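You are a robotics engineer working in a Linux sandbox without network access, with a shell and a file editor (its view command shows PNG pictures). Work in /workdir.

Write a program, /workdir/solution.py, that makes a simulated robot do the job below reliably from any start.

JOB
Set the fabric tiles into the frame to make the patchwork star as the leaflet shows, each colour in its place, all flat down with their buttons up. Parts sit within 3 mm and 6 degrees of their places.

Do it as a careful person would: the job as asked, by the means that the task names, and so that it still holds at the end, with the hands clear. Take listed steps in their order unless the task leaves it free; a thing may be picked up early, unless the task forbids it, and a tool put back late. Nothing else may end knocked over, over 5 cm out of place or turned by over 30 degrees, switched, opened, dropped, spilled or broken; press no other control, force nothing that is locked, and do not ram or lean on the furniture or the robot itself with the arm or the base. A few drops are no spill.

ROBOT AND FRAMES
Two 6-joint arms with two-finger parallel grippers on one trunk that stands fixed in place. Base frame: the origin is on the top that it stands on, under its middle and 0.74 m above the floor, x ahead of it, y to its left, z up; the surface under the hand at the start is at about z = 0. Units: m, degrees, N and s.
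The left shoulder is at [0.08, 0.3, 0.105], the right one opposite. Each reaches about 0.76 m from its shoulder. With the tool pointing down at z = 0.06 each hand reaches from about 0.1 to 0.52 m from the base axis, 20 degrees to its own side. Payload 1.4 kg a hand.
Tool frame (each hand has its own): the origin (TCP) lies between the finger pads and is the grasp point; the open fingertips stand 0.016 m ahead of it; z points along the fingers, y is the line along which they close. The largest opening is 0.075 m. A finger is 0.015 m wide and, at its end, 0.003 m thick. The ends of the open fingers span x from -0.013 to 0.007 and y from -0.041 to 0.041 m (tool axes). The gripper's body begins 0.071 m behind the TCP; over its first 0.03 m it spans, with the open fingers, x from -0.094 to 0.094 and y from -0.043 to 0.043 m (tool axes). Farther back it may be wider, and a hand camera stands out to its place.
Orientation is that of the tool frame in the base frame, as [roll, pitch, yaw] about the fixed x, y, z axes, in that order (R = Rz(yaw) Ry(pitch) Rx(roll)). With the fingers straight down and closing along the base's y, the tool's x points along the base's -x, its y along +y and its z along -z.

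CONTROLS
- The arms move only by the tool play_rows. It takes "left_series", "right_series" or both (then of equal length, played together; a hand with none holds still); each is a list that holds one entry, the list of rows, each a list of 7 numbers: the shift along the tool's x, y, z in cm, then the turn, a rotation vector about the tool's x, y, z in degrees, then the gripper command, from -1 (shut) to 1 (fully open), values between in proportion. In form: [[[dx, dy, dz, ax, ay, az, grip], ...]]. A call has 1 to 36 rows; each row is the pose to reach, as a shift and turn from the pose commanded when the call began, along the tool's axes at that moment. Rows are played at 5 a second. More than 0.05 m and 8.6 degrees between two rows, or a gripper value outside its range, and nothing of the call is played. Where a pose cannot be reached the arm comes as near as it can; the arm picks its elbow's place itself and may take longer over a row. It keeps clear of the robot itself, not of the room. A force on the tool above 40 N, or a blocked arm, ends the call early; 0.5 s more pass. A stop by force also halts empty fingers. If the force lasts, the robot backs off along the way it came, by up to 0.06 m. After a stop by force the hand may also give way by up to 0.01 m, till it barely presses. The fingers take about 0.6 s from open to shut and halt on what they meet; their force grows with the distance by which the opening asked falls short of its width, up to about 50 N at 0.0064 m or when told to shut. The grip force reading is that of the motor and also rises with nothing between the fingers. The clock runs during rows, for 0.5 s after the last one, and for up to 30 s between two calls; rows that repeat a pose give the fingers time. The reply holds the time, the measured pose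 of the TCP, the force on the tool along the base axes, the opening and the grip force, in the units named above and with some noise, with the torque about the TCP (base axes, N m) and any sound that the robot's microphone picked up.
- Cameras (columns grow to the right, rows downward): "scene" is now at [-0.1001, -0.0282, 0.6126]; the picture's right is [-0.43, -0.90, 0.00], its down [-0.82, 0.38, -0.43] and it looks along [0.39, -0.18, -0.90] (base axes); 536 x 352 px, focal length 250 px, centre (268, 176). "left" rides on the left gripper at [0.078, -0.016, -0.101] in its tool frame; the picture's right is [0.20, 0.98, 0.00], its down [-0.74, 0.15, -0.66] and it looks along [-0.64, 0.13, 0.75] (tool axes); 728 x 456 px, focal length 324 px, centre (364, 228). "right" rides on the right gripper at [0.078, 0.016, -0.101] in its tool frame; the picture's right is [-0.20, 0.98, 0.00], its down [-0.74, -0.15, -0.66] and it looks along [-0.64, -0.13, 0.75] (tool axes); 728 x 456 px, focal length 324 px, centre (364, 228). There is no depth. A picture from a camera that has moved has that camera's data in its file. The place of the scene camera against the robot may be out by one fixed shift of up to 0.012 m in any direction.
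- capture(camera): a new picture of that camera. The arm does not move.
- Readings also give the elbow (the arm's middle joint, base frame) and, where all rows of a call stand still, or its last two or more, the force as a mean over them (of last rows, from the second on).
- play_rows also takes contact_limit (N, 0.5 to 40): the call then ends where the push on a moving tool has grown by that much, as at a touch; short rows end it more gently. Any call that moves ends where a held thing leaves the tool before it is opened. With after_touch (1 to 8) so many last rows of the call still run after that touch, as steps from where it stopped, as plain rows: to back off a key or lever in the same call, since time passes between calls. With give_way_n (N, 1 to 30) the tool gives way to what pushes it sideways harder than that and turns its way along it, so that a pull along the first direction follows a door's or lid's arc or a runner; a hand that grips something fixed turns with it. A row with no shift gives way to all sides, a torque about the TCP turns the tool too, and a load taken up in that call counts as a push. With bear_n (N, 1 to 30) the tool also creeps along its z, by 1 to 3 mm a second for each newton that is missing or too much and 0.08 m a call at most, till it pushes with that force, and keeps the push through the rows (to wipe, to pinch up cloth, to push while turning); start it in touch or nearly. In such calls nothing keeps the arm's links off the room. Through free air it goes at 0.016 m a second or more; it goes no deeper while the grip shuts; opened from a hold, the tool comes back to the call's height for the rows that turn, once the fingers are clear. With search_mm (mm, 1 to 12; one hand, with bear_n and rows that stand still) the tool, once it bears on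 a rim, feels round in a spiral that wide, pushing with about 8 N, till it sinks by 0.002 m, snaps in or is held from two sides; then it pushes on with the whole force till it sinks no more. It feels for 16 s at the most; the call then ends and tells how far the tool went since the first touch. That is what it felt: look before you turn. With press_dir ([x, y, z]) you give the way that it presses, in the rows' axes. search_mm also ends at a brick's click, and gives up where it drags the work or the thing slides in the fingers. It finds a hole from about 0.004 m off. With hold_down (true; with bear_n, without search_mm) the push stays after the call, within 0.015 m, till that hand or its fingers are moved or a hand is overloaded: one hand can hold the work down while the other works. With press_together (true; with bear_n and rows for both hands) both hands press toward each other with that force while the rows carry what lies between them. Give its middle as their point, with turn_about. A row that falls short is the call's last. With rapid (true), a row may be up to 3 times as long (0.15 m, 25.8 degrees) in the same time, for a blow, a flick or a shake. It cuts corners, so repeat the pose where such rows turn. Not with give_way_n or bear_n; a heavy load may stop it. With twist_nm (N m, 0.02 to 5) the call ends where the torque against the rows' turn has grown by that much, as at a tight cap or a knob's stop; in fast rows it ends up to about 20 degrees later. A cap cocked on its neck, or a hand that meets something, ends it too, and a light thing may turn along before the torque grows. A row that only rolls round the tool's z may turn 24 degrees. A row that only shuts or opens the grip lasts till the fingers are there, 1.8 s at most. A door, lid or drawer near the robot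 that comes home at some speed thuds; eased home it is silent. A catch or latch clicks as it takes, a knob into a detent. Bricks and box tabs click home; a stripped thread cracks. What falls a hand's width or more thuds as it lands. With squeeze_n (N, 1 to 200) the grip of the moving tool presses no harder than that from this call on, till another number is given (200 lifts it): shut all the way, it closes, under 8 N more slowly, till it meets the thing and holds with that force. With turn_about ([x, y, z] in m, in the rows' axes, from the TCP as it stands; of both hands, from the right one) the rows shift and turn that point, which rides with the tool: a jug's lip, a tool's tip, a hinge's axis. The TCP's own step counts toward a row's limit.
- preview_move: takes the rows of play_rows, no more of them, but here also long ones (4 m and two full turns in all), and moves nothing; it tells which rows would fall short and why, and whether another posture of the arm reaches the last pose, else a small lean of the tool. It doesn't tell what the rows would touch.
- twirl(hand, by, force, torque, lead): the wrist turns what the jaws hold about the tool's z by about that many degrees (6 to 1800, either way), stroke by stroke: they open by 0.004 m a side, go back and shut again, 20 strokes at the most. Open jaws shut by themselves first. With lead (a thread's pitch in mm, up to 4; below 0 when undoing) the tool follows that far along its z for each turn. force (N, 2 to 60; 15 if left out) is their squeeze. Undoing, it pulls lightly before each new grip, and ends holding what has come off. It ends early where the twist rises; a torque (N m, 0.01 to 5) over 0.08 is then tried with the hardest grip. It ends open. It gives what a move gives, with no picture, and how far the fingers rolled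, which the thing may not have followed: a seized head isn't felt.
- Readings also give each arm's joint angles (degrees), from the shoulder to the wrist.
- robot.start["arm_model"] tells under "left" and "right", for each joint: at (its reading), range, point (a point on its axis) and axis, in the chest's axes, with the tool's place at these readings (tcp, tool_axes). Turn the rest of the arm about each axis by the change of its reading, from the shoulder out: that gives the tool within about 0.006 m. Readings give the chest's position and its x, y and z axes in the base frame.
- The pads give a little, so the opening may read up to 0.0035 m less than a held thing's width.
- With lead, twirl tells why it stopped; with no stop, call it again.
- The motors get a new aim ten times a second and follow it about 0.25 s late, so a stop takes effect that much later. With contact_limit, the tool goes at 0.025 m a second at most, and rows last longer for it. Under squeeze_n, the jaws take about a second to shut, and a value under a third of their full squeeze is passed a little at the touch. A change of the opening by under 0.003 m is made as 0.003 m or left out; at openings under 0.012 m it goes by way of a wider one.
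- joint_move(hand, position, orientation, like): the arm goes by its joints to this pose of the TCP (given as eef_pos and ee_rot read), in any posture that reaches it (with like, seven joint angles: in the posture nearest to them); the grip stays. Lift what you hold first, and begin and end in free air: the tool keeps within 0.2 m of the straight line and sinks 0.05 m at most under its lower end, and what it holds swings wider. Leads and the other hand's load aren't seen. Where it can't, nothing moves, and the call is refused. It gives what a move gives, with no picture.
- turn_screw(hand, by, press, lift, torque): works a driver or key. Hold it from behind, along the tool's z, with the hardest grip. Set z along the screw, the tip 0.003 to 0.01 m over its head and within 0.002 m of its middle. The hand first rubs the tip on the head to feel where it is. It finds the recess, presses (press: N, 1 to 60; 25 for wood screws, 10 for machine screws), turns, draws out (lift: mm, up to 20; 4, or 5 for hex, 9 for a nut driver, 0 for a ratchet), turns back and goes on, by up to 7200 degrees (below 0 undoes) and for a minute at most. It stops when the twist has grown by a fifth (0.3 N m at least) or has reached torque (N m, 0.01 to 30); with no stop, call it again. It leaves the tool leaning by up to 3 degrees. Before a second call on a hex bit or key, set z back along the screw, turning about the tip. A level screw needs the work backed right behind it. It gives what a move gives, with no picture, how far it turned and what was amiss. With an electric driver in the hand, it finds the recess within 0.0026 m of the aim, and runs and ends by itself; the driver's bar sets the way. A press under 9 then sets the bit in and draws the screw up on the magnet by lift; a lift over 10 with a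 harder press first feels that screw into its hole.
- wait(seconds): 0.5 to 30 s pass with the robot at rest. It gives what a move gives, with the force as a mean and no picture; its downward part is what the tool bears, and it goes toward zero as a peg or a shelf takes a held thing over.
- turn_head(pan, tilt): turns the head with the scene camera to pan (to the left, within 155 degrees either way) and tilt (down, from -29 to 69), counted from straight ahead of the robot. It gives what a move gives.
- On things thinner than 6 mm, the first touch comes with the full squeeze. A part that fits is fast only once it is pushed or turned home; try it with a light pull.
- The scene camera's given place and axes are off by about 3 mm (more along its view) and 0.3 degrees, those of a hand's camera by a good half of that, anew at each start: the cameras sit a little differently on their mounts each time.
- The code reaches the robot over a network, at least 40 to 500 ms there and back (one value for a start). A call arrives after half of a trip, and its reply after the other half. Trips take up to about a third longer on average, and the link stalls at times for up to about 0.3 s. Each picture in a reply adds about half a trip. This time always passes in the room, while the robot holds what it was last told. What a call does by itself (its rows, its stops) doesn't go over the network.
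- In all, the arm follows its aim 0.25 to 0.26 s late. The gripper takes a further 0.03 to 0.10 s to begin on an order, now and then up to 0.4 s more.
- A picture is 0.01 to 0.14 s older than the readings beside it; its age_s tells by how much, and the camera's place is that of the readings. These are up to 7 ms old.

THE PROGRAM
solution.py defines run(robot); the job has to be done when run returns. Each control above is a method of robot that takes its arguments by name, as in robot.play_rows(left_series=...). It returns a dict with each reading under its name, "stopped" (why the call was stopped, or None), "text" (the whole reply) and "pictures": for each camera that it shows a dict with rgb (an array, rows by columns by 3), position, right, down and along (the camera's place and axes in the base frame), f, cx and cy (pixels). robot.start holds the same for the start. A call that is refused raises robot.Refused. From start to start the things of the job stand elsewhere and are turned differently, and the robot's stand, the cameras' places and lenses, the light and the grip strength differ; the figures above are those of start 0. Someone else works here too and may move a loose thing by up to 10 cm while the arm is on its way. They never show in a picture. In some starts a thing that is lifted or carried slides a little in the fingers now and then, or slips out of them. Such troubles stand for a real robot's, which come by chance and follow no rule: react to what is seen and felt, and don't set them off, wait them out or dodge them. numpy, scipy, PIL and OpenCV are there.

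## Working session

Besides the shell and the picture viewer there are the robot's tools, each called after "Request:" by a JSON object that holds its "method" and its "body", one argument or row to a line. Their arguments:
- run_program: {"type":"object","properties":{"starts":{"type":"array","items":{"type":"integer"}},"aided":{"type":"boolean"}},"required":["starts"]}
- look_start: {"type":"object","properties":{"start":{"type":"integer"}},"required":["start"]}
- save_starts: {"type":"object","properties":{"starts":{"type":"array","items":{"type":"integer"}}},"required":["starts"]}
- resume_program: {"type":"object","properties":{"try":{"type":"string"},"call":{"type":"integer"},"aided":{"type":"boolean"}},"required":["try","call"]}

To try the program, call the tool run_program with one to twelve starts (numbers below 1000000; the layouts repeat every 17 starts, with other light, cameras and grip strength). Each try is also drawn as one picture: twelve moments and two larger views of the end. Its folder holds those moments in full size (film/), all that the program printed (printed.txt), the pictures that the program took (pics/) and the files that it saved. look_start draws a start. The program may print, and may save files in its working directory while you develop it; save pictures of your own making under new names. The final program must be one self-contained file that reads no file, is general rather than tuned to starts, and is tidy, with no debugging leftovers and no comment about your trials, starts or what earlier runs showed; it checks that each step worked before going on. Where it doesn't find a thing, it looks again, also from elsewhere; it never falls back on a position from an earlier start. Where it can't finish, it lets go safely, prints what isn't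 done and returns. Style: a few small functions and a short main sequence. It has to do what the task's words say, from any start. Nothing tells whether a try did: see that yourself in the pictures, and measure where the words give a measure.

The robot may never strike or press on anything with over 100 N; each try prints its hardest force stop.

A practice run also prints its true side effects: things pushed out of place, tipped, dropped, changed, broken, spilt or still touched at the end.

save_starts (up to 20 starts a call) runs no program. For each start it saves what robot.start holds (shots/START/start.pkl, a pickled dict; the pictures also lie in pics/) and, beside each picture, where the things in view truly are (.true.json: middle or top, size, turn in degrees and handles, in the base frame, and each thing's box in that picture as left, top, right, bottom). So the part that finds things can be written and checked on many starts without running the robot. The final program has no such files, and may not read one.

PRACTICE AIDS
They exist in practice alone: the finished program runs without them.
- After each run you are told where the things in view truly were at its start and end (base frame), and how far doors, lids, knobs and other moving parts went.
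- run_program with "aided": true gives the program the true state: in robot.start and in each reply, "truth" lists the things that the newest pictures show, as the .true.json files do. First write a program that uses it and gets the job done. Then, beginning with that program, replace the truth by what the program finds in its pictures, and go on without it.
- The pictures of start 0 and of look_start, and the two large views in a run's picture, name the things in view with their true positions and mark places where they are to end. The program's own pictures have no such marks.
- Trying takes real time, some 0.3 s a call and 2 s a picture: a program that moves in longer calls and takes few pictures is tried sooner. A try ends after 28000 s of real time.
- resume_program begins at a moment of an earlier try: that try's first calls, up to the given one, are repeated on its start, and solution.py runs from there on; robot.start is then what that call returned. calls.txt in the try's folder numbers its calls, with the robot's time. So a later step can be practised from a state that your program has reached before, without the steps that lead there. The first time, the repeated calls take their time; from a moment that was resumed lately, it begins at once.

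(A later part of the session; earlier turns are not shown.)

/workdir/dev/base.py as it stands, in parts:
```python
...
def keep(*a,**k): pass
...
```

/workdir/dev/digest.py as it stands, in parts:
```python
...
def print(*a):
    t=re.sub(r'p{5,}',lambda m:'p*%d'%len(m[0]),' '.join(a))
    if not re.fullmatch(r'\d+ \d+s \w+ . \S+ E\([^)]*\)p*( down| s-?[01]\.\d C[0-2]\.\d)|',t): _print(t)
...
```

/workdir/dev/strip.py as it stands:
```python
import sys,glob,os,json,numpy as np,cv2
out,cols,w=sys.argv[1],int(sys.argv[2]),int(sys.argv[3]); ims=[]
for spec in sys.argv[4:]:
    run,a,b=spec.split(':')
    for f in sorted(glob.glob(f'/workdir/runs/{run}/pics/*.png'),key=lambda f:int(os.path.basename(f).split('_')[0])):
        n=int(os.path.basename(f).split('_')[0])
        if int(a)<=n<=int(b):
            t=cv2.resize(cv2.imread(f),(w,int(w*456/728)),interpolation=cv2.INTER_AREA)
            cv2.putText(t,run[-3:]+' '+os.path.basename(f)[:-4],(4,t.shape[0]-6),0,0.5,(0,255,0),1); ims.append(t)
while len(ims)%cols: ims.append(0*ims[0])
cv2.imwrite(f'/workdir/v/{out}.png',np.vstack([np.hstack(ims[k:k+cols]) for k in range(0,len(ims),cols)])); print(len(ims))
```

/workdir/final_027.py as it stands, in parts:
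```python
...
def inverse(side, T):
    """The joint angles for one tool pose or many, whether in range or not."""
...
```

View /workdir/v/s349.png

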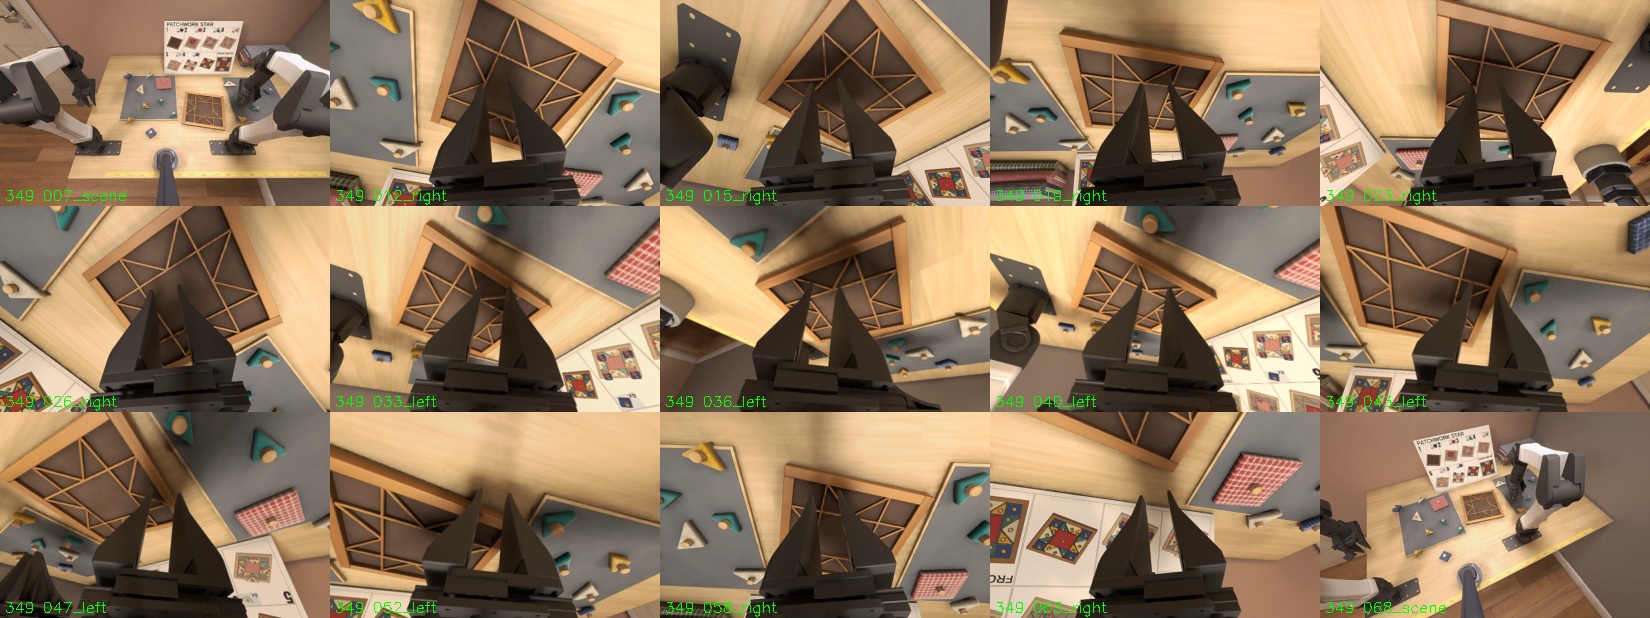

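```bash
cd /workdir && python3 - <<'E'
for run,a,b in (('027_start347',105,290),('027_start369',615,770)):
    L=[l.split() for l in open(f'runs/{run}/calls.txt')]
    out=[]
    for p,l in zip(L[a-1:b],L[a:b]):
        c={'play_rows':'p','capture':'C','preview_move':'v','joint_move':'J','turn_head':'H'}[l[3]]
        out.append((f'[{l[0]}]' if c=='J' else '')+c+(f'{float(l[1])-float(p[1]):.1f}' if c=='p' else ''))
    print(run,' '.join(out))
E
python3 dev/strip.py s369 8 240 027_start369:670:830; python3 dev/strip.py s347 8 240 027_start347:123:303
```

```text
027_start347 p2.1 C p2.4 C p3.3 p0.9 p1.9 C p4.8 p2.1 C p2.4 C p3.6 p0.9 p1.7 p1.5 v p2.1 C v p4.9 C p7.9 [130]J v p3.3 C v p2.3 p2.0 C p3.3 p0.9 p2.1 C p5.7 p1.1 p0.9 p1.1 p5.6 [147]J C v p5.3 p2.1 p2.7 p0.8 p1.3 p1.4 p0.9 p1.1 p1.4 p5.0 [160]J v p4.7 C v p2.5 p2.1 C p2.4 C p3.3 p0.9 p1.8 C p4.8 p2.1 C p2.4 C p3.7 p0.8 p1.7 p1.5 v p2.1 C v p4.3 C v p4.3 C v p8.1 p2.1 C p3.5 p0.9 p2.0 C p8.2 p2.7 p2.0 C p2.4 C p3.4 p0.8 p1.7 p1.5 v p2.3 C v p4.7 C v p6.9 C v p2.7 C v p2.9 C v p5.7 C v p3.5 C v p3.7 C v p3.5 p2.1 C p3.3 p0.9 p1.8 C p8.1 p3.1 p2.0 C p2.4 C p2.4 C p3.6 p0.9 p1.1 p1.5 v p2.2 C v p5.1 C p3.8 [261]J C v p4.6 C v p3.3 p2.0 C p3.5 p0.9 p1.8 C p5.5 p2.1 C p2.4 C p3.6 p0.9 p1.7 p1.5 v p2.1 C v p4.9 C p4.6 [290]J
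027_start369 p6.1 [617]J C v p4.7 C v p1.9 p2.0 C p2.3 C p2.3 C p2.3 C p3.6 p0.9 p1.7 C p5.7 p2.1 C p2.3 C p3.4 p0.9 p1.0 p1.5 v p2.3 C v p5.2 C v p7.0 C v p2.9 C v p4.9 C v p5.1 p2.0 C p2.2 C p3.4 p0.9 p1.6 C p5.3 p2.1 C p2.4 C p3.8 p0.8 p1.1 p3.2 [679]J C v p3.9 p2.0 p2.6 p1.5 p0.8 p1.3 p1.4 p0.8 p1.3 p1.4 p3.5 [693]J v p3.9 C v p2.0 p2.1 C p3.5 p0.8 p1.6 C p3.8 p2.1 C p2.4 C p3.4 p0.8 p1.2 p1.4 v p1.9 C v p4.9 C v p4.5 C v p1.9 p2.2 C p3.5 p0.9 p1.6 C p5.7 p2.0 C p2.4 C p3.4 p0.8 p1.1 p1.4 v p1.8 C v p7.7 C v p7.9 p2.8 C v p2.0 p2.0 C p2.2 C p3.4 p0.9 p2.0 C p4.7 p2.1 C p2.4 C p3.2 p0.9 p1.0 p1.5 v p2.0
48
48
```

View /workdir/v/s347.png

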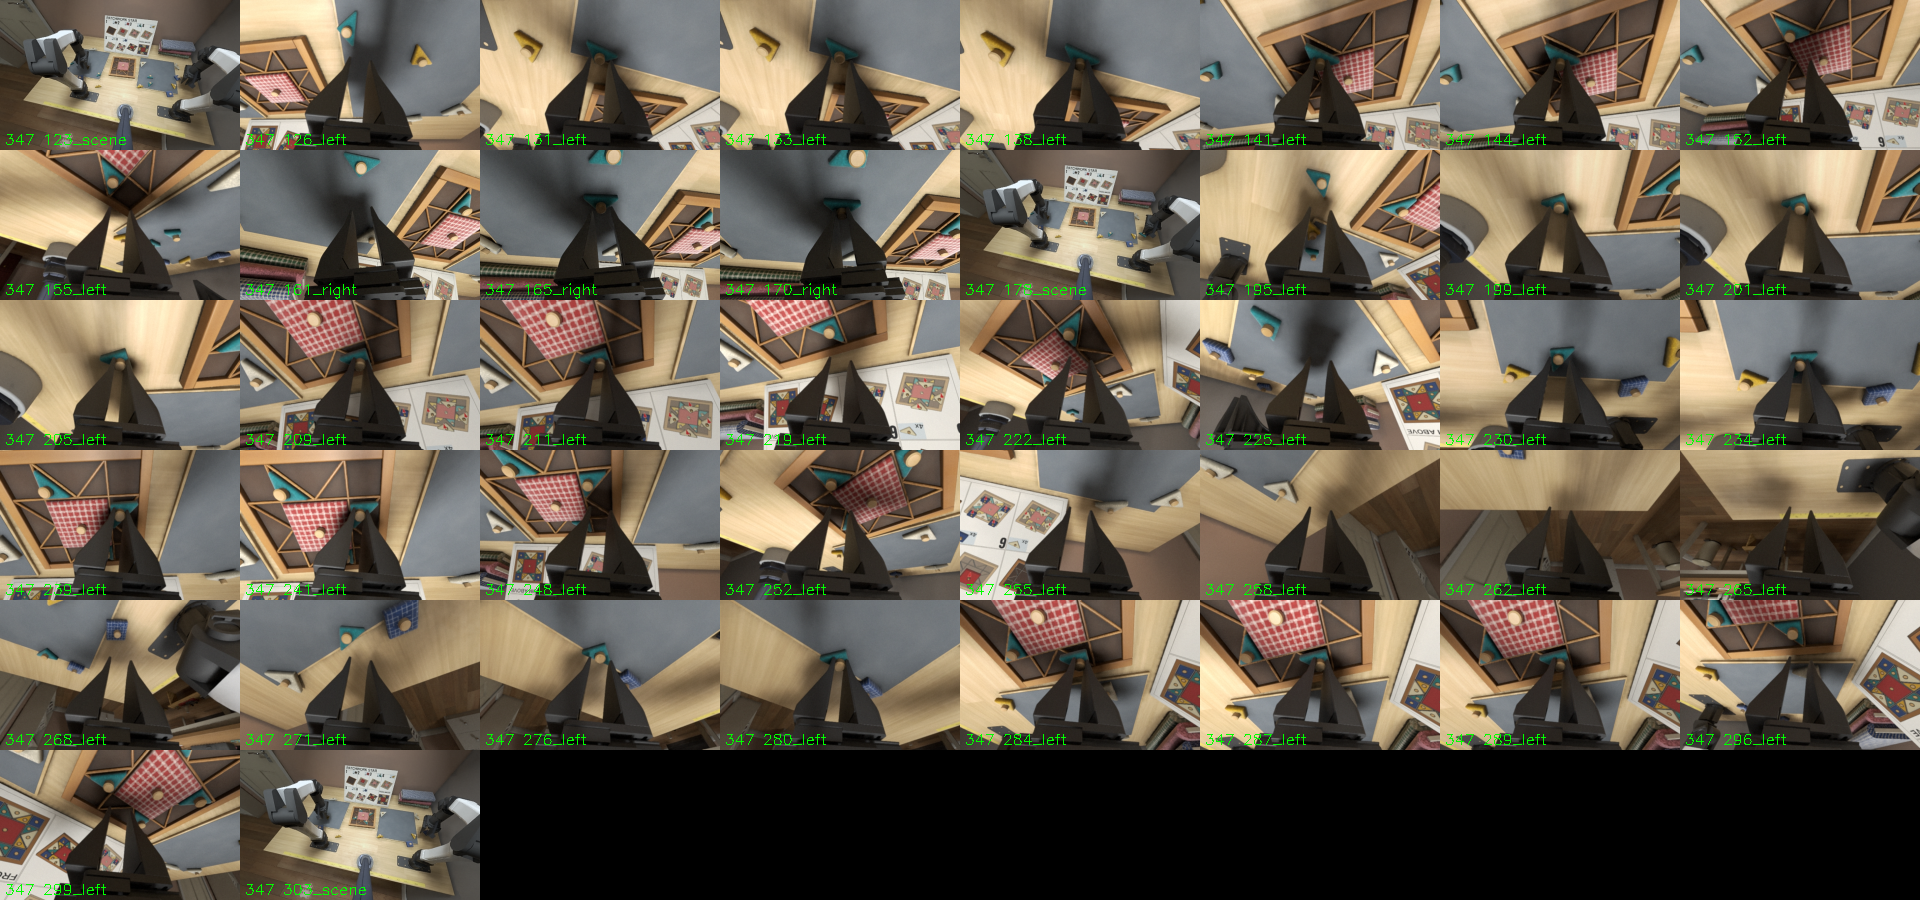

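View /workdir/v/s369.png

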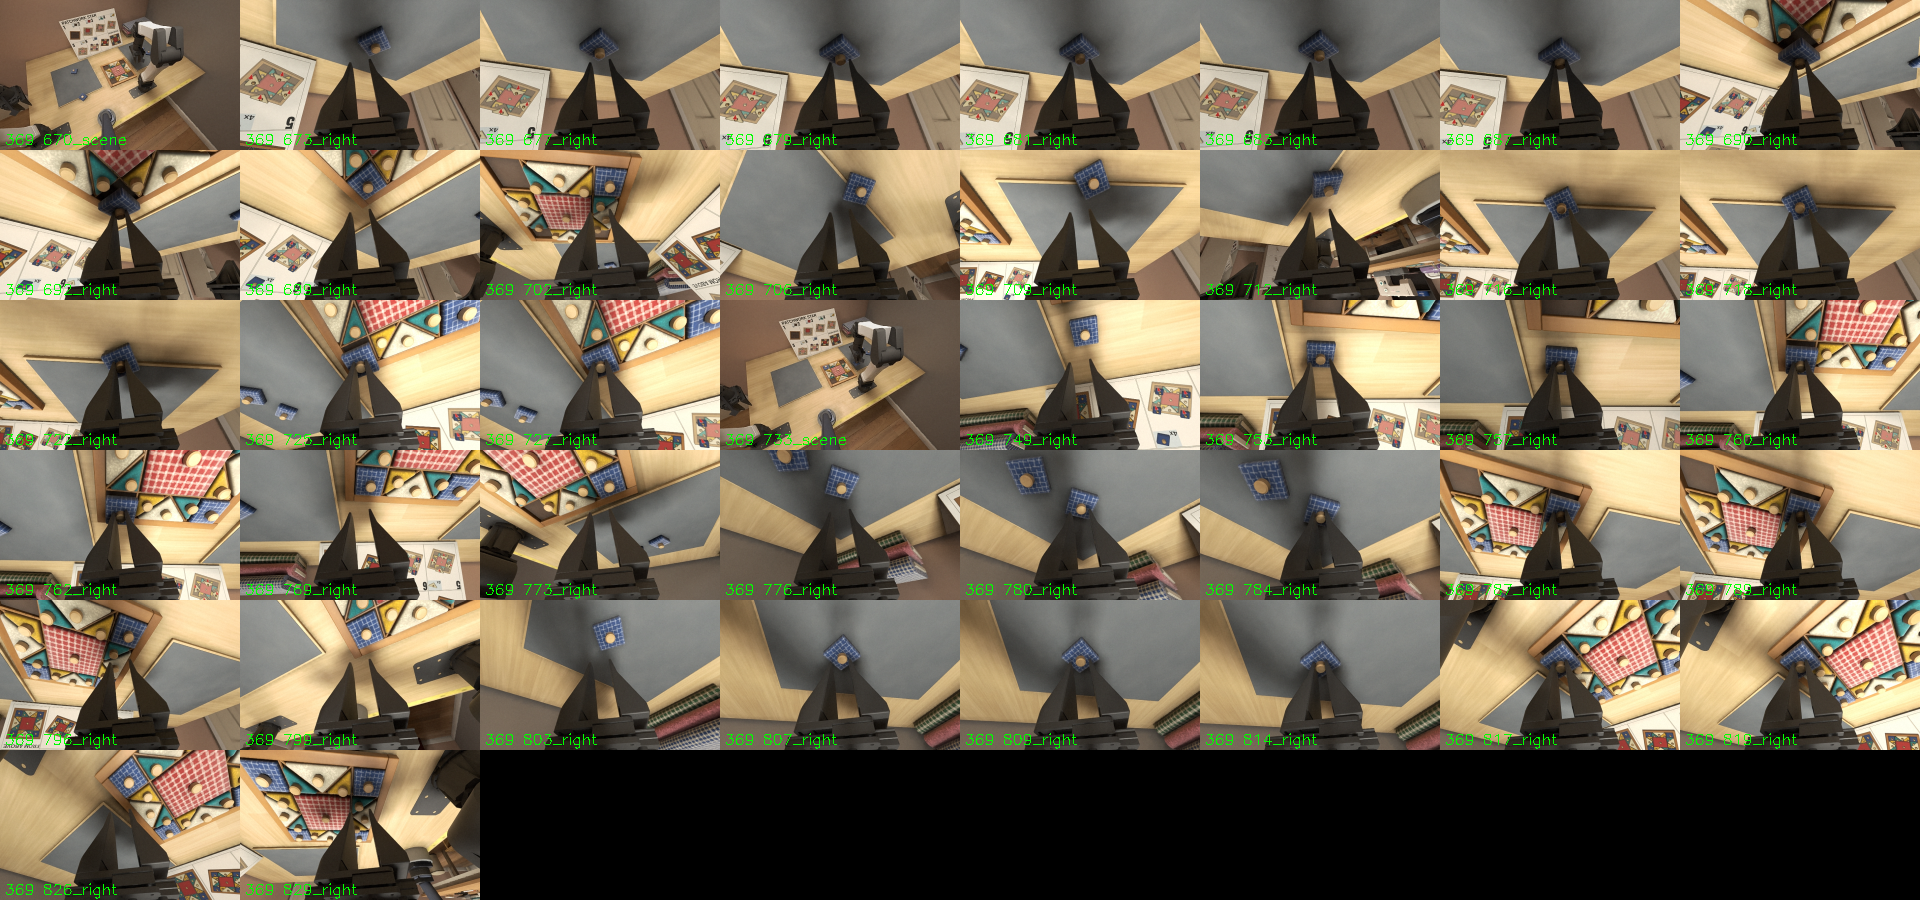

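```bash
cd /workdir && cmp solution.py final_027.py && sed -n 140,147p runs/027_start347/calls.txt && cat > solution.py <<'E'
def run(robot):
    print(robot.start["text"][:1500])
    robot.capture(camera="scene")
    robot.capture(camera="right")
    robot.capture(camera="left")
    r = robot.wait(seconds=1)
    print({k: r[k] for k in r if k.startswith("right")})
E
```

```text
140 226.4 s play_rows
141 226.6 s capture
142 232.3 s play_rows
143 233.4 s play_rows
144 234.3 s play_rows
145 235.4 s play_rows
146 241.0 s play_rows
147 241.9 s joint_move
```

Request:
{"method": "resume_program", "body": {
  "try": "027_start347",
  "call": 143
}}

```text
start 347: the program ran to its end; ended at 236 s after 4 calls; force stops 1, the hardest at 40 N; side effects: star teal2 is still touched; picture: runs/028_start347/film.png
truly, at the start (base frame, m): patchwork frame middle [0.369, 0.084, 0.009], turned 4.0 degrees; large square tile middle [0.431, 0.268, 0.02], turned 96.0 degrees; large triangle tile middle [0.514, 0.406, 0.022], turned 157.0 degrees; small triangle tile middle [0.293, 0.379, 0.02], turned 89.0 degrees; small square tile middle [0.24, 0.544, 0.017], turned 81.0 degrees; large triangle tile middle [0.482, 0.531, 0.02], turned -36.0 degrees; small triangle tile middle [0.248, 0.262, 0.02], turned 36.0 degrees; small triangle tile middle [0.14, 0.225, 0.012], turned 157.0 degrees; large triangle tile middle [0.427, -0.084, 0.02], turned -165.0 degrees; small triangle tile middle [0.299, -0.141, 0.02], turned 144.0 degrees; small triangle tile middle [0.259, -0.308, 0.02], turned 69.0 degrees; small square tile middle [0.346, -0.349, 0.018], turned 128.0 degrees; large triangle tile middle [0.474, -0.37, 0.011], turned -125.0 degrees; small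 triangle tile middle [0.239, -0.149, 0.02], turned -171.0 degrees; small triangle tile middle [0.201, -0.076, 0.02], turned 157.0 degrees; small square tile middle [0.189, -0.281, 0.017], turned -73.0 degrees
truly, at the end (base frame, m): patchwork frame middle [0.369, 0.084, 0.009], turned 4.0 degrees; large square tile middle [0.369, 0.084, 0.022], turned 94.0 degrees; large triangle tile middle [0.514, 0.406, 0.022], turned 157.0 degrees; small triangle tile middle [0.312, 0.529, 0.02], turned 54.0 degrees; small triangle tile middle [0.293, 0.379, 0.02], turned 89.0 degrees; small square tile middle [0.24, 0.544, 0.017], turned 82.0 degrees; large triangle tile middle [0.482, 0.531, 0.02], turned -36.0 degrees; small triangle tile middle [0.306, 0.054, 0.022], turned 94.0 degrees; small triangle tile middle [0.14, 0.225, 0.012], turned 157.0 degrees; small square tile middle [0.184, 0.384, 0.016], turned -158.0 degrees; large triangle tile middle [0.427, -0.084, 0.02], turned -166.0 degrees; small triangle tile middle [0.404, 0.034, 0.035], turned -176.0 degrees; small triangle tile middle [0.259, -0.308, 0.02], turned 69.0 degrees; small square tile middle [0.318, -0.419, 0.012], turned 123.0 degrees; large triangle tile middle [0.474, -0.37, 0.011], turned -125.0 degrees; small triangle tile middle [0.239, -0.149, 0.02], turned -171.0 degrees
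clock: 233.4
left_eef_pos: [0.2448, 0.3508, 0.0914]
left_ee_rot: [-179.9, -0.2, -161.8]
left_wrist_force: [0.2, -0.6, -0.9]
left_torque: [0.03, -0.01, -0.04]
left_finger_gap: 0.023
left_grip_force: 0.1
left_joint angles: [-16.0, -7.3, 0.0, 119.1, 68.4, 89.9, 2.2]
left_elbow: [0.0471, 0.296, 0.367]
right_eef_pos: [0.4202, 0.0537, 0.0611]
right_ee_rot: [-178.1, 12.5, -116.7]
right_wrist_force: [0.1, -0.3, 0.7]
right_torque: [0.1, -0.01, 0.0]
right_finger_gap: 0.0131
right_grip_force: 16.9
right_joint angles: [45.3, 62.1, 0.0, 24.0, 81.4, 88.0, -17.6]
right_elbow: [0.2382, -0.1199, 0.2289]
right joints allow a turn about the tool's z of: [140.0, -100.0]
chest position: [0.0001, 0.0001, 0.1052]
chest axes: [[1.0, 0.0, 0.0], [0.0, 1.0, 0.0], [0.0, 0.0, 1.0]]
head pan, tilt: [12.5, 58.0]
stops so far: 1, the hardest at 40 N
stopped in row 3 (right hand): the force on the tool passed its limit at 40 N (the readings are from after the stop); the commanded pose is now the measured one
{'right_eef_pos': [0.42, 0.0541, 0.0611], 'right_ee_rot': [-178.1, 12.5, -116.6], 'right_wrist_force': [0.8, 0.9, 0.2], 'right_mean force': [0.58, -0.13, 0.21], 'right_torque': [0.09, 0.04, 0.03], 'right_finger_gap': 0.0131, 'right_grip_force': 17.1, 'right_joint angles': [45.4, 62.1, 0.0, 24.0, 81.4, 88.0, -17.6], 'right_elbow': [0.2382, -0.1199, 0.2289]}
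```

```bash
cd /workdir && cp final_027.py solution.py && ls runs/028_start347/pics/ | tail; python3 dev/strip.py s347b 3 640 028_start347:1:999
```

```text
174_scene.json
174_scene.png
175_right.json
175_right.png
176_left.json
176_left.png
3
```

View /workdir/v/s347b.png

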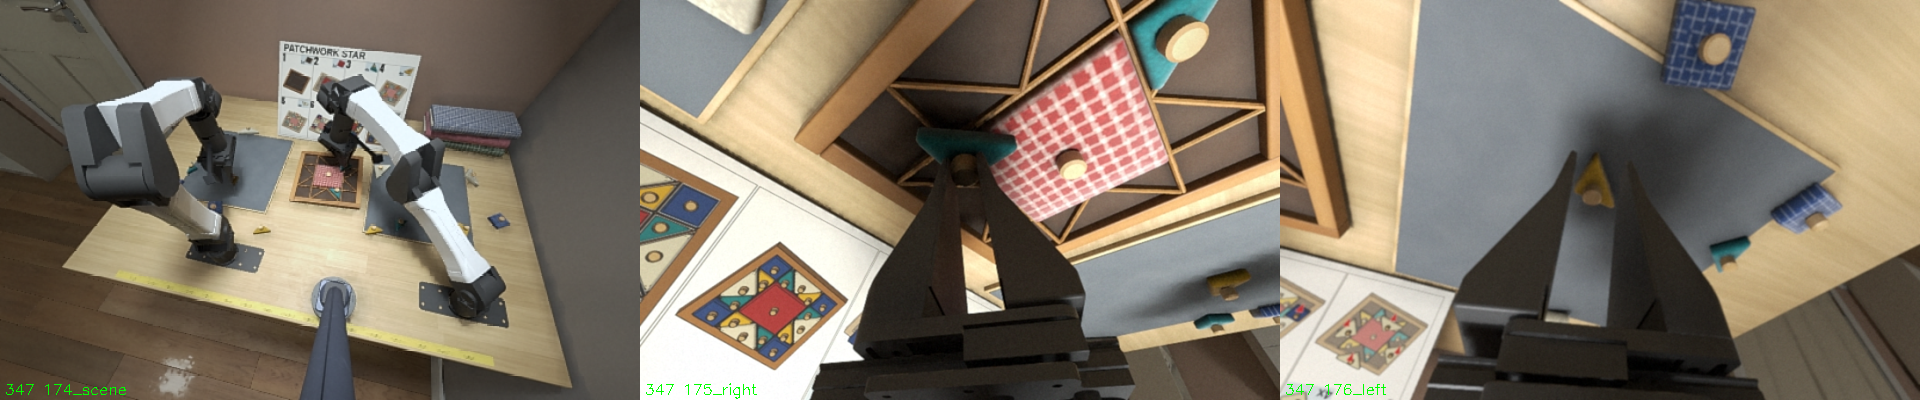

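```bash
cd /workdir && cat > solution.py <<'E'
def run(robot):
    print({k: v for k, v in robot.start.items() if k.startswith("right")})
    r = robot.wait(seconds=1)
    print({k: r[k] for k in r if k.startswith("right")})
E
```

```text
(no output)
```

Request:
{"method": "resume_program", "body": {
  "try": "027_start347",
  "call": 142
}}

```text
start 347: the program ran to its end; ended at 234 s after 1 calls; force stops 0; side effects: star teal2 is still touched; picture: runs/029_start347/film.png
truly, at the start (base frame, m): patchwork frame middle [0.369, 0.084, 0.009], turned 4.0 degrees; large square tile middle [0.431, 0.268, 0.02], turned 96.0 degrees; large triangle tile middle [0.514, 0.406, 0.022], turned 157.0 degrees; small triangle tile middle [0.293, 0.379, 0.02], turned 89.0 degrees; small square tile middle [0.24, 0.544, 0.017], turned 81.0 degrees; large triangle tile middle [0.482, 0.531, 0.02], turned -36.0 degrees; small triangle tile middle [0.248, 0.262, 0.02], turned 36.0 degrees; small triangle tile middle [0.14, 0.225, 0.012], turned 157.0 degrees; large triangle tile middle [0.427, -0.084, 0.02], turned -165.0 degrees; small triangle tile middle [0.299, -0.141, 0.02], turned 144.0 degrees; small triangle tile middle [0.259, -0.308, 0.02], turned 69.0 degrees; small square tile middle [0.346, -0.349, 0.018], turned 128.0 degrees; large triangle tile middle [0.474, -0.37, 0.011], turned -125.0 degrees; small triangle tile middle [0.239, -0.149, 0.02], turned -171.0 degrees; small triangle tile middle [0.201, -0.076, 0.02], turned 157.0 degrees; small square tile middle [0.189, -0.281, 0.017], turned -73.0 degrees
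truly, at the end (base frame, m): patchwork frame middle [0.369, 0.084, 0.009], turned 4.0 degrees; large square tile middle [0.369, 0.084, 0.022], turned 94.0 degrees; large triangle tile middle [0.514, 0.406, 0.022], turned 157.0 degrees; small triangle tile middle [0.312, 0.529, 0.02], turned 54.0 degrees; small triangle tile middle [0.293, 0.379, 0.02], turned 89.0 degrees; small square tile middle [0.24, 0.544, 0.017], turned 82.0 degrees; large triangle tile middle [0.482, 0.531, 0.02], turned -36.0 degrees; small triangle tile middle [0.306, 0.054, 0.022], turned 94.0 degrees; small triangle tile middle [0.14, 0.225, 0.012], turned 157.0 degrees; small square tile middle [0.184, 0.384, 0.016], turned -158.0 degrees; large triangle tile middle [0.427, -0.084, 0.02], turned -166.0 degrees; small triangle tile middle [0.409, 0.041, 0.045], turned -175.0 degrees; small triangle tile middle [0.259, -0.308, 0.02], turned 69.0 degrees; small square tile middle [0.318, -0.419, 0.012], turned 123.0 degrees; large triangle tile middle [0.474, -0.37, 0.011], turned -125.0 degrees; small triangle tile middle [0.239, -0.149, 0.02], turned -171.0 degrees
{'right_eef_pos': [0.4232, 0.0596, 0.0719], 'right_ee_rot': [-176.2, 14.2, -115.0], 'right_wrist_force': [-2.1, -2.2, -0.5], 'right_torque': [0.47, -0.51, -0.08], 'right_finger_gap': 0.013, 'right_grip_force': 16.2, 'right_joint angles': [46.0, 62.4, 0.0, 21.1, 81.9, 89.0, -18.5], 'right_elbow': [0.2362, -0.1169, 0.2269], "right joints allow a turn about the tool's z of": [10.0, -100.0]}
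{'right_eef_pos': [0.4231, 0.0597, 0.072], 'right_ee_rot': [-176.2, 14.2, -115.0], 'right_wrist_force': [-1.4, -1.3, -1.2], 'right_mean force': [-1.45, -1.77, -1.07], 'right_torque': [0.45, -0.5, -0.07], 'right_finger_gap': 0.013, 'right_grip_force': 17.0, 'right_joint angles': [46.0, 62.4, 0.0, 21.1, 81.9, 89.0, -18.5], 'right_elbow': [0.2362, -0.1169, 0.228]}
```

```bash
cd /workdir && cp final_027.py solution.py && python3 dev/strip.py s347c 6 320 027_start347:7:88; python3 - <<'E'
L=[l.split() for l in open('/workdir/runs/027_start347/calls.txt')]
out=[]
for p,l in zip(L[0:80],L[1:80]):
    c={'play_rows':'p','capture':'C','preview_move':'v','joint_move':'J','turn_head':'H'}[l[3]]
    out.append((f'[{l[0]}]' if c=='J' else '')+c+(f'{float(l[1])-float(p[1]):.1f}' if c=='p' else ''))
print(' '.join(out))
E
cat build.sh; ls dev; ls runs | tail -32 | tr '\n' ' '; ls runs/025_start103 | head -20 | tr '\n' ' '
```

```text
24
p3.5 [3]J p3.7 [5]J C H v p3.4 C v p3.9 C v p4.1 C v p3.7 C v p2.9 C p3.5 [24]J v p4.2 C v p3.4 C v p3.7 C v p4.1 C v p3.3 C v p4.1 p2.0 C p2.3 C p2.4 C p2.3 C p2.2 C p3.5 p0.9 p1.0 C p6.1 [57]J v p3.5 C v p3.1 p2.2 C p3.7 p0.9 p1.0 C p4.4 [70]J C v p3.7 C v p2.1 p2.0 C p2.3 C
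cd /workdir && cat src/*.py "$@" dev/spy.py > solution.py
FS.pkl
H.pkl
base.py
cast.py
cfit.py
chk.py
chk2.py
digest.py
e1.py
e2.py
e20.py
e3.py
e4.py
e5.py
e6.py
e7.py
e8.py
edit.py
endviews.py
ffit.pkl
ffit.py
final.py
frames.py
fset.py
ftest.py
held.py
kfit.py
kfit2.py
kin.py
lines.sh
mock.py
old_c_tile.txt
old_d_arm.txt
show.py
showkeep.py
spy.py
strip.py
tune.py
tune2.py
025_start108 025_start109 025_start110 025_start111 025_start112 025_start113 026_start204 026_start205 026_start207 026_start209 026_start212 026_start214 026_start215 026_start216 026_start217 026_start218 026_start219 026_start220 027_start342 027_start344 027_start346 027_start347 027_start349 027_start357 027_start365 027_start367 027_start369 027_start377 027_start379 027_start387 028_start347 029_start347 calls.txt debug.txt film film.png keep.pkl own_000_scene.jpg own_001_left.jpg own_002_left.jpg own_003_left.jpg own_004_left.jpg own_005_left.jpg own_006_right.jpg own_007_right.jpg own_008_right.jpg own_009_right.jpg own_010_right.jpg own_011_right.jpg own_012_right.jpg own_013_left.jpg own_014_left.jpg 
```

View /workdir/v/s347c.png

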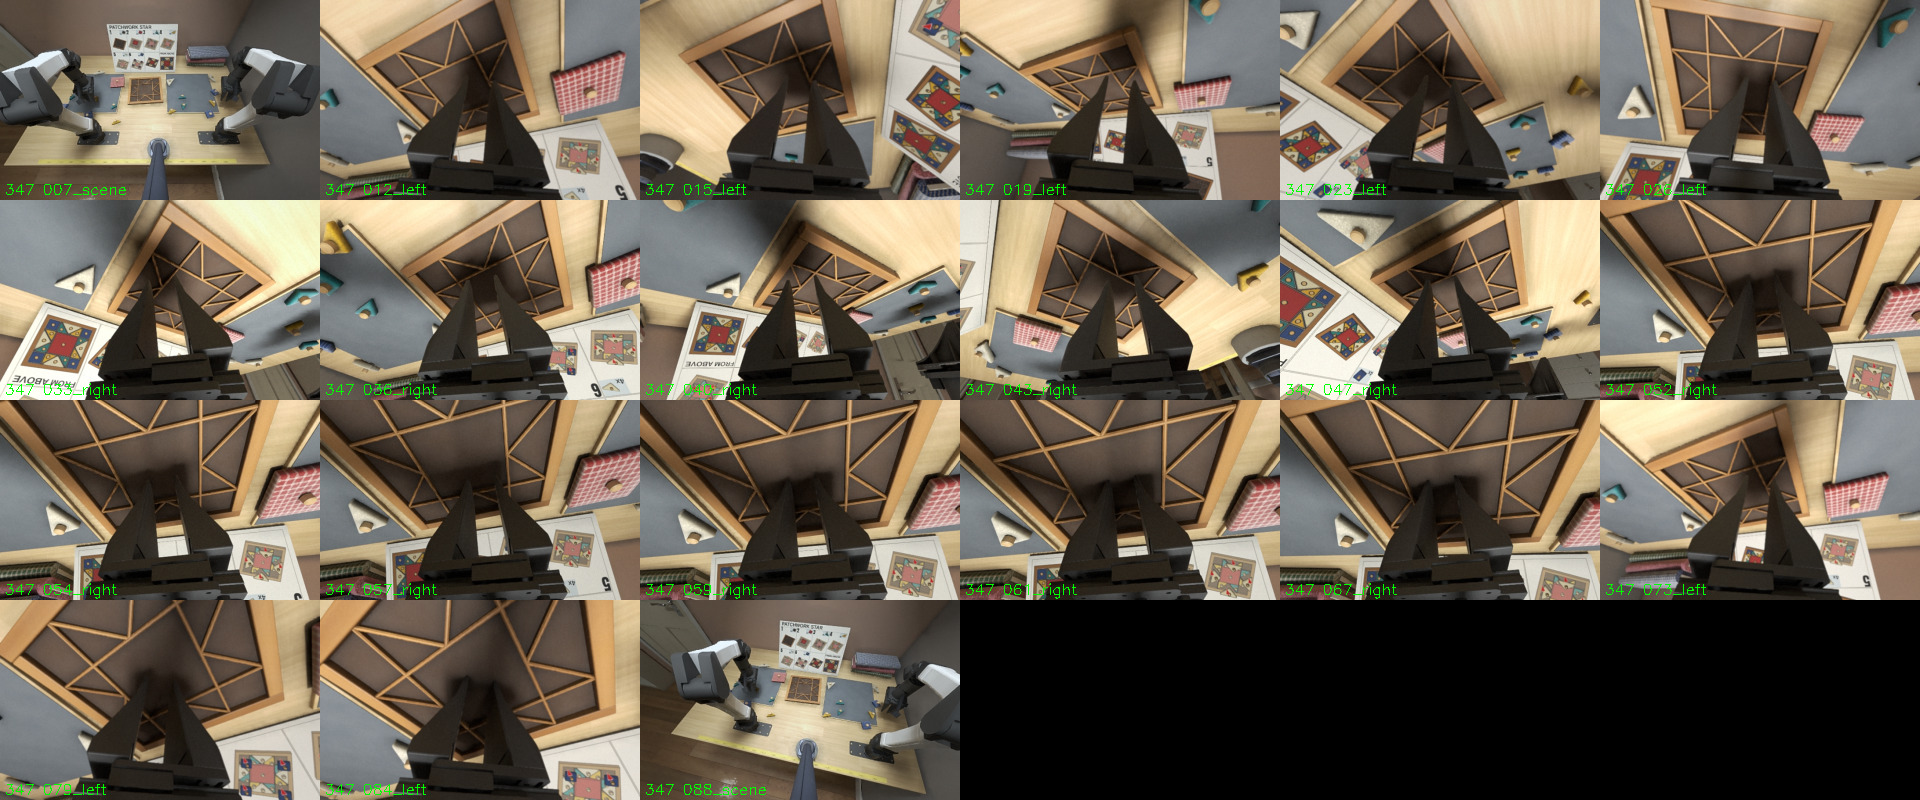

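```bash
cd /workdir && cat dev/base.py | head -30; grep -n "def keep" -A8 dev/spy.py; cat > dev/e30.py <<'E'
import glob,pickle,sys,numpy as np
sys.path.insert(0,'/workdir')
import final_027 as S
from numpy.linalg import inv,norm
rows=[]
for f in sorted(glob.glob('/workdir/runs/02[345]_*/keep.pkl')):
    K=[]
    with open(f,'rb') as h:
        try:
            while True:
                o=pickle.load(h); K+= o if isinstance(o,list) else [o]
        except EOFError: pass
    last=None
    for k in K:
        tag=k.get('tag',k.get('kind',k.get('name')))
        if tag=='over':
            q=S.inverse(k['side'],k['tool'])/S.DEG
            if last!='over':
                d=(k['T']-k['F']@k['S'])[:3,3]*1000
                rows.append([q[2],norm(d[:2]),d[2]-24,1])
            else: rows[-1][3]+=1
        last=tag
R=np.array(rows); print(len(R))
for a,b in ((-80,-62),(-62,-56),(-56,-50),(-50,-40),(-40,-20),(-20,10),(10,90)):
    r=R[(R[:,0]>=a)&(R[:,0]<b)]
    if len(r): print(a,b,len(r),'xy med/max %.1f %.1f  z min/max %.1f %.1f  looks %.1f'%(np.median(r[:,1]),r[:,1].max(),r[:,2].min(),r[:,2].max(),r[:,3].mean()))
E
python3 dev/e30.py
```

```text
import glob,pickle,time,sys
for _f in sorted(glob.glob('/workdir/src/*.py')): exec(compile(open(_f).read(),_f,'exec'))
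np.set_printoptions(precision=2,suppress=True,linewidth=170)
class A0: pass
_BAL={}
def debug(*a): pass
def keep(*a,**k): pass
def fake(l,mount=None):
    a=A0();a.name=l['arm'];a.side=1 if a.name=='left' else -1
    r=l['r'] if 'r' in l else l['rs'][2]
    a.q=read_joints(a.name,a.side,r);a.aim=inverse(a.side,l['cmd']);a.gap=r[a.name+'_finger_gap']
    a.mount=mount if mount is not None else inv(forward(a.side,a.q))@camera_pose(l['pic'])
    return a
def mm(T): v=twist(T);return np.r_[v[:3]*1000,v[3:]/DEG]
def dots(im,uv,col,k=1,r=1):
    for u in np.reshape(uv,(-1,2)):
        if abs(u).max()<3000: cv2.circle(im,tuple(np.int32(((u+.5)*k-.5)*16)),int(16*r),col,-1,cv2.LINE_AA,4)
def sheet(ims,n,fn='v/a.png'):
    ims=list(ims)
    while len(ims)%n: ims.append(np.zeros_like(ims[0]))
    cv2.imwrite(fn,np.vstack([np.hstack(ims[i:i+n]) for i in range(0,len(ims),n)]))
def truepose(t):
    h=t['size'][0]/2;n=t['name'];off=0
    if 'triangle' in n: off=-h+((.046 if 'small' in n else .06505)*INRADIUS-.002)
    return pose(rot('z',t['yaw']*DEG),t['centre'])@pose(p=(off,off,-.012))
def kview(k):
    if 'clear' not in k: return View(k['pic'],k['cam']).without(gripper_solids(k['tool'],k['gap']) if k['arm'] else (),5)
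    v=View(k['pic'],k['cam'],_BAL.setdefault((k.get('dir'),k.get('file','')[8:]),Balance()));v.clear=np.unpackbits(k['clear']).reshape(v.clear.shape).astype(np.float32);return v
def overlay(v,col,T,half=70,size=390,F=None,txt='',gamma=.75):
    c=v.project(apply(T,SHAPES[col].middle));z=size/(2*half)
7:def keep(tag,view,**kw):
8-    _KEEP.append(dict(tag=tag,n=_ST['n'],shot=_ST['ids'][view.rgb[::40,::40].astype(np.uint8).tobytes()],pic=dict(f=view.focal,cx=view.centre[0]+.5,cy=view.centre[1]+.5),cam=view.camera.copy(),clear=np.packbits(view.clear>0),truth=_ST['truth'],**kw))
9-def truepose(t):
10-    h=t['size'][0]/2;n=t['name'];off=0
11-    if 'triangle' in n: off=-h+((.046 if 'small' in n else .06505)*INRADIUS-.002)
12-    return pose(rot('z',t['yaw']*DEG),t['centre'])@pose(p=(off,off,-.012))
13-_NAMES=dict(red='large square',blue='small square',cream='large tri',teal='small tri',yellow='small tri')
14-def true_miss(T,col):
15-    ts=[t for t in _ST['truth'] or [] if t['name'].startswith(_NAMES[col])]
387
-62 -56 5 xy med/max 2.8 4.3  z min/max -4.6 -3.6  looks 4.0
-56 -50 6 xy med/max 2.4 5.4  z min/max -10.3 -4.0  looks 3.8
-50 -40 11 xy med/max 2.3 4.8  z min/max -6.9 -2.6  looks 2.2
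-40 -20 48 xy med/max 1.4 3.0  z min/max -4.8 1.0  looks 2.6
-20 10 144 xy med/max 1.4 3.5  z min/max -4.1 2.1  looks 2.4
10 90 173 xy med/max 1.1 3.7  z min/max -5.6 1.9  looks 2.3
```

```bash
cd /workdir && python3 dev/strip.py s349b 8 240 027_start349:594:712; python3 dev/strip.py s349c 6 320 027_start349:848:890
```

```text
32
18
```

View /workdir/v/s349b.png

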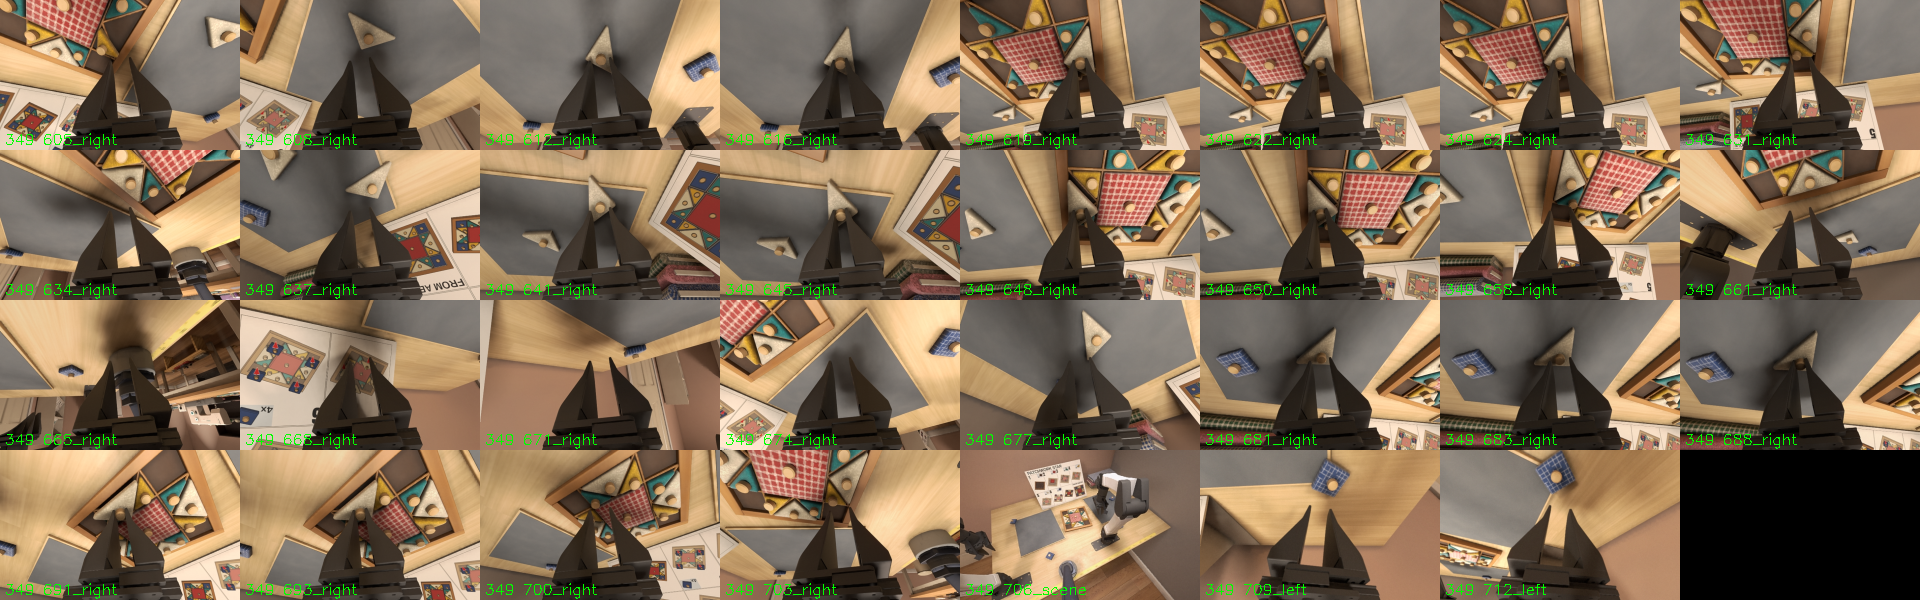

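```bash
cd /workdir && python3 dev/strip.py s349b 6 320 027_start349:510:604 027_start349:836:862
```

```text
36
```

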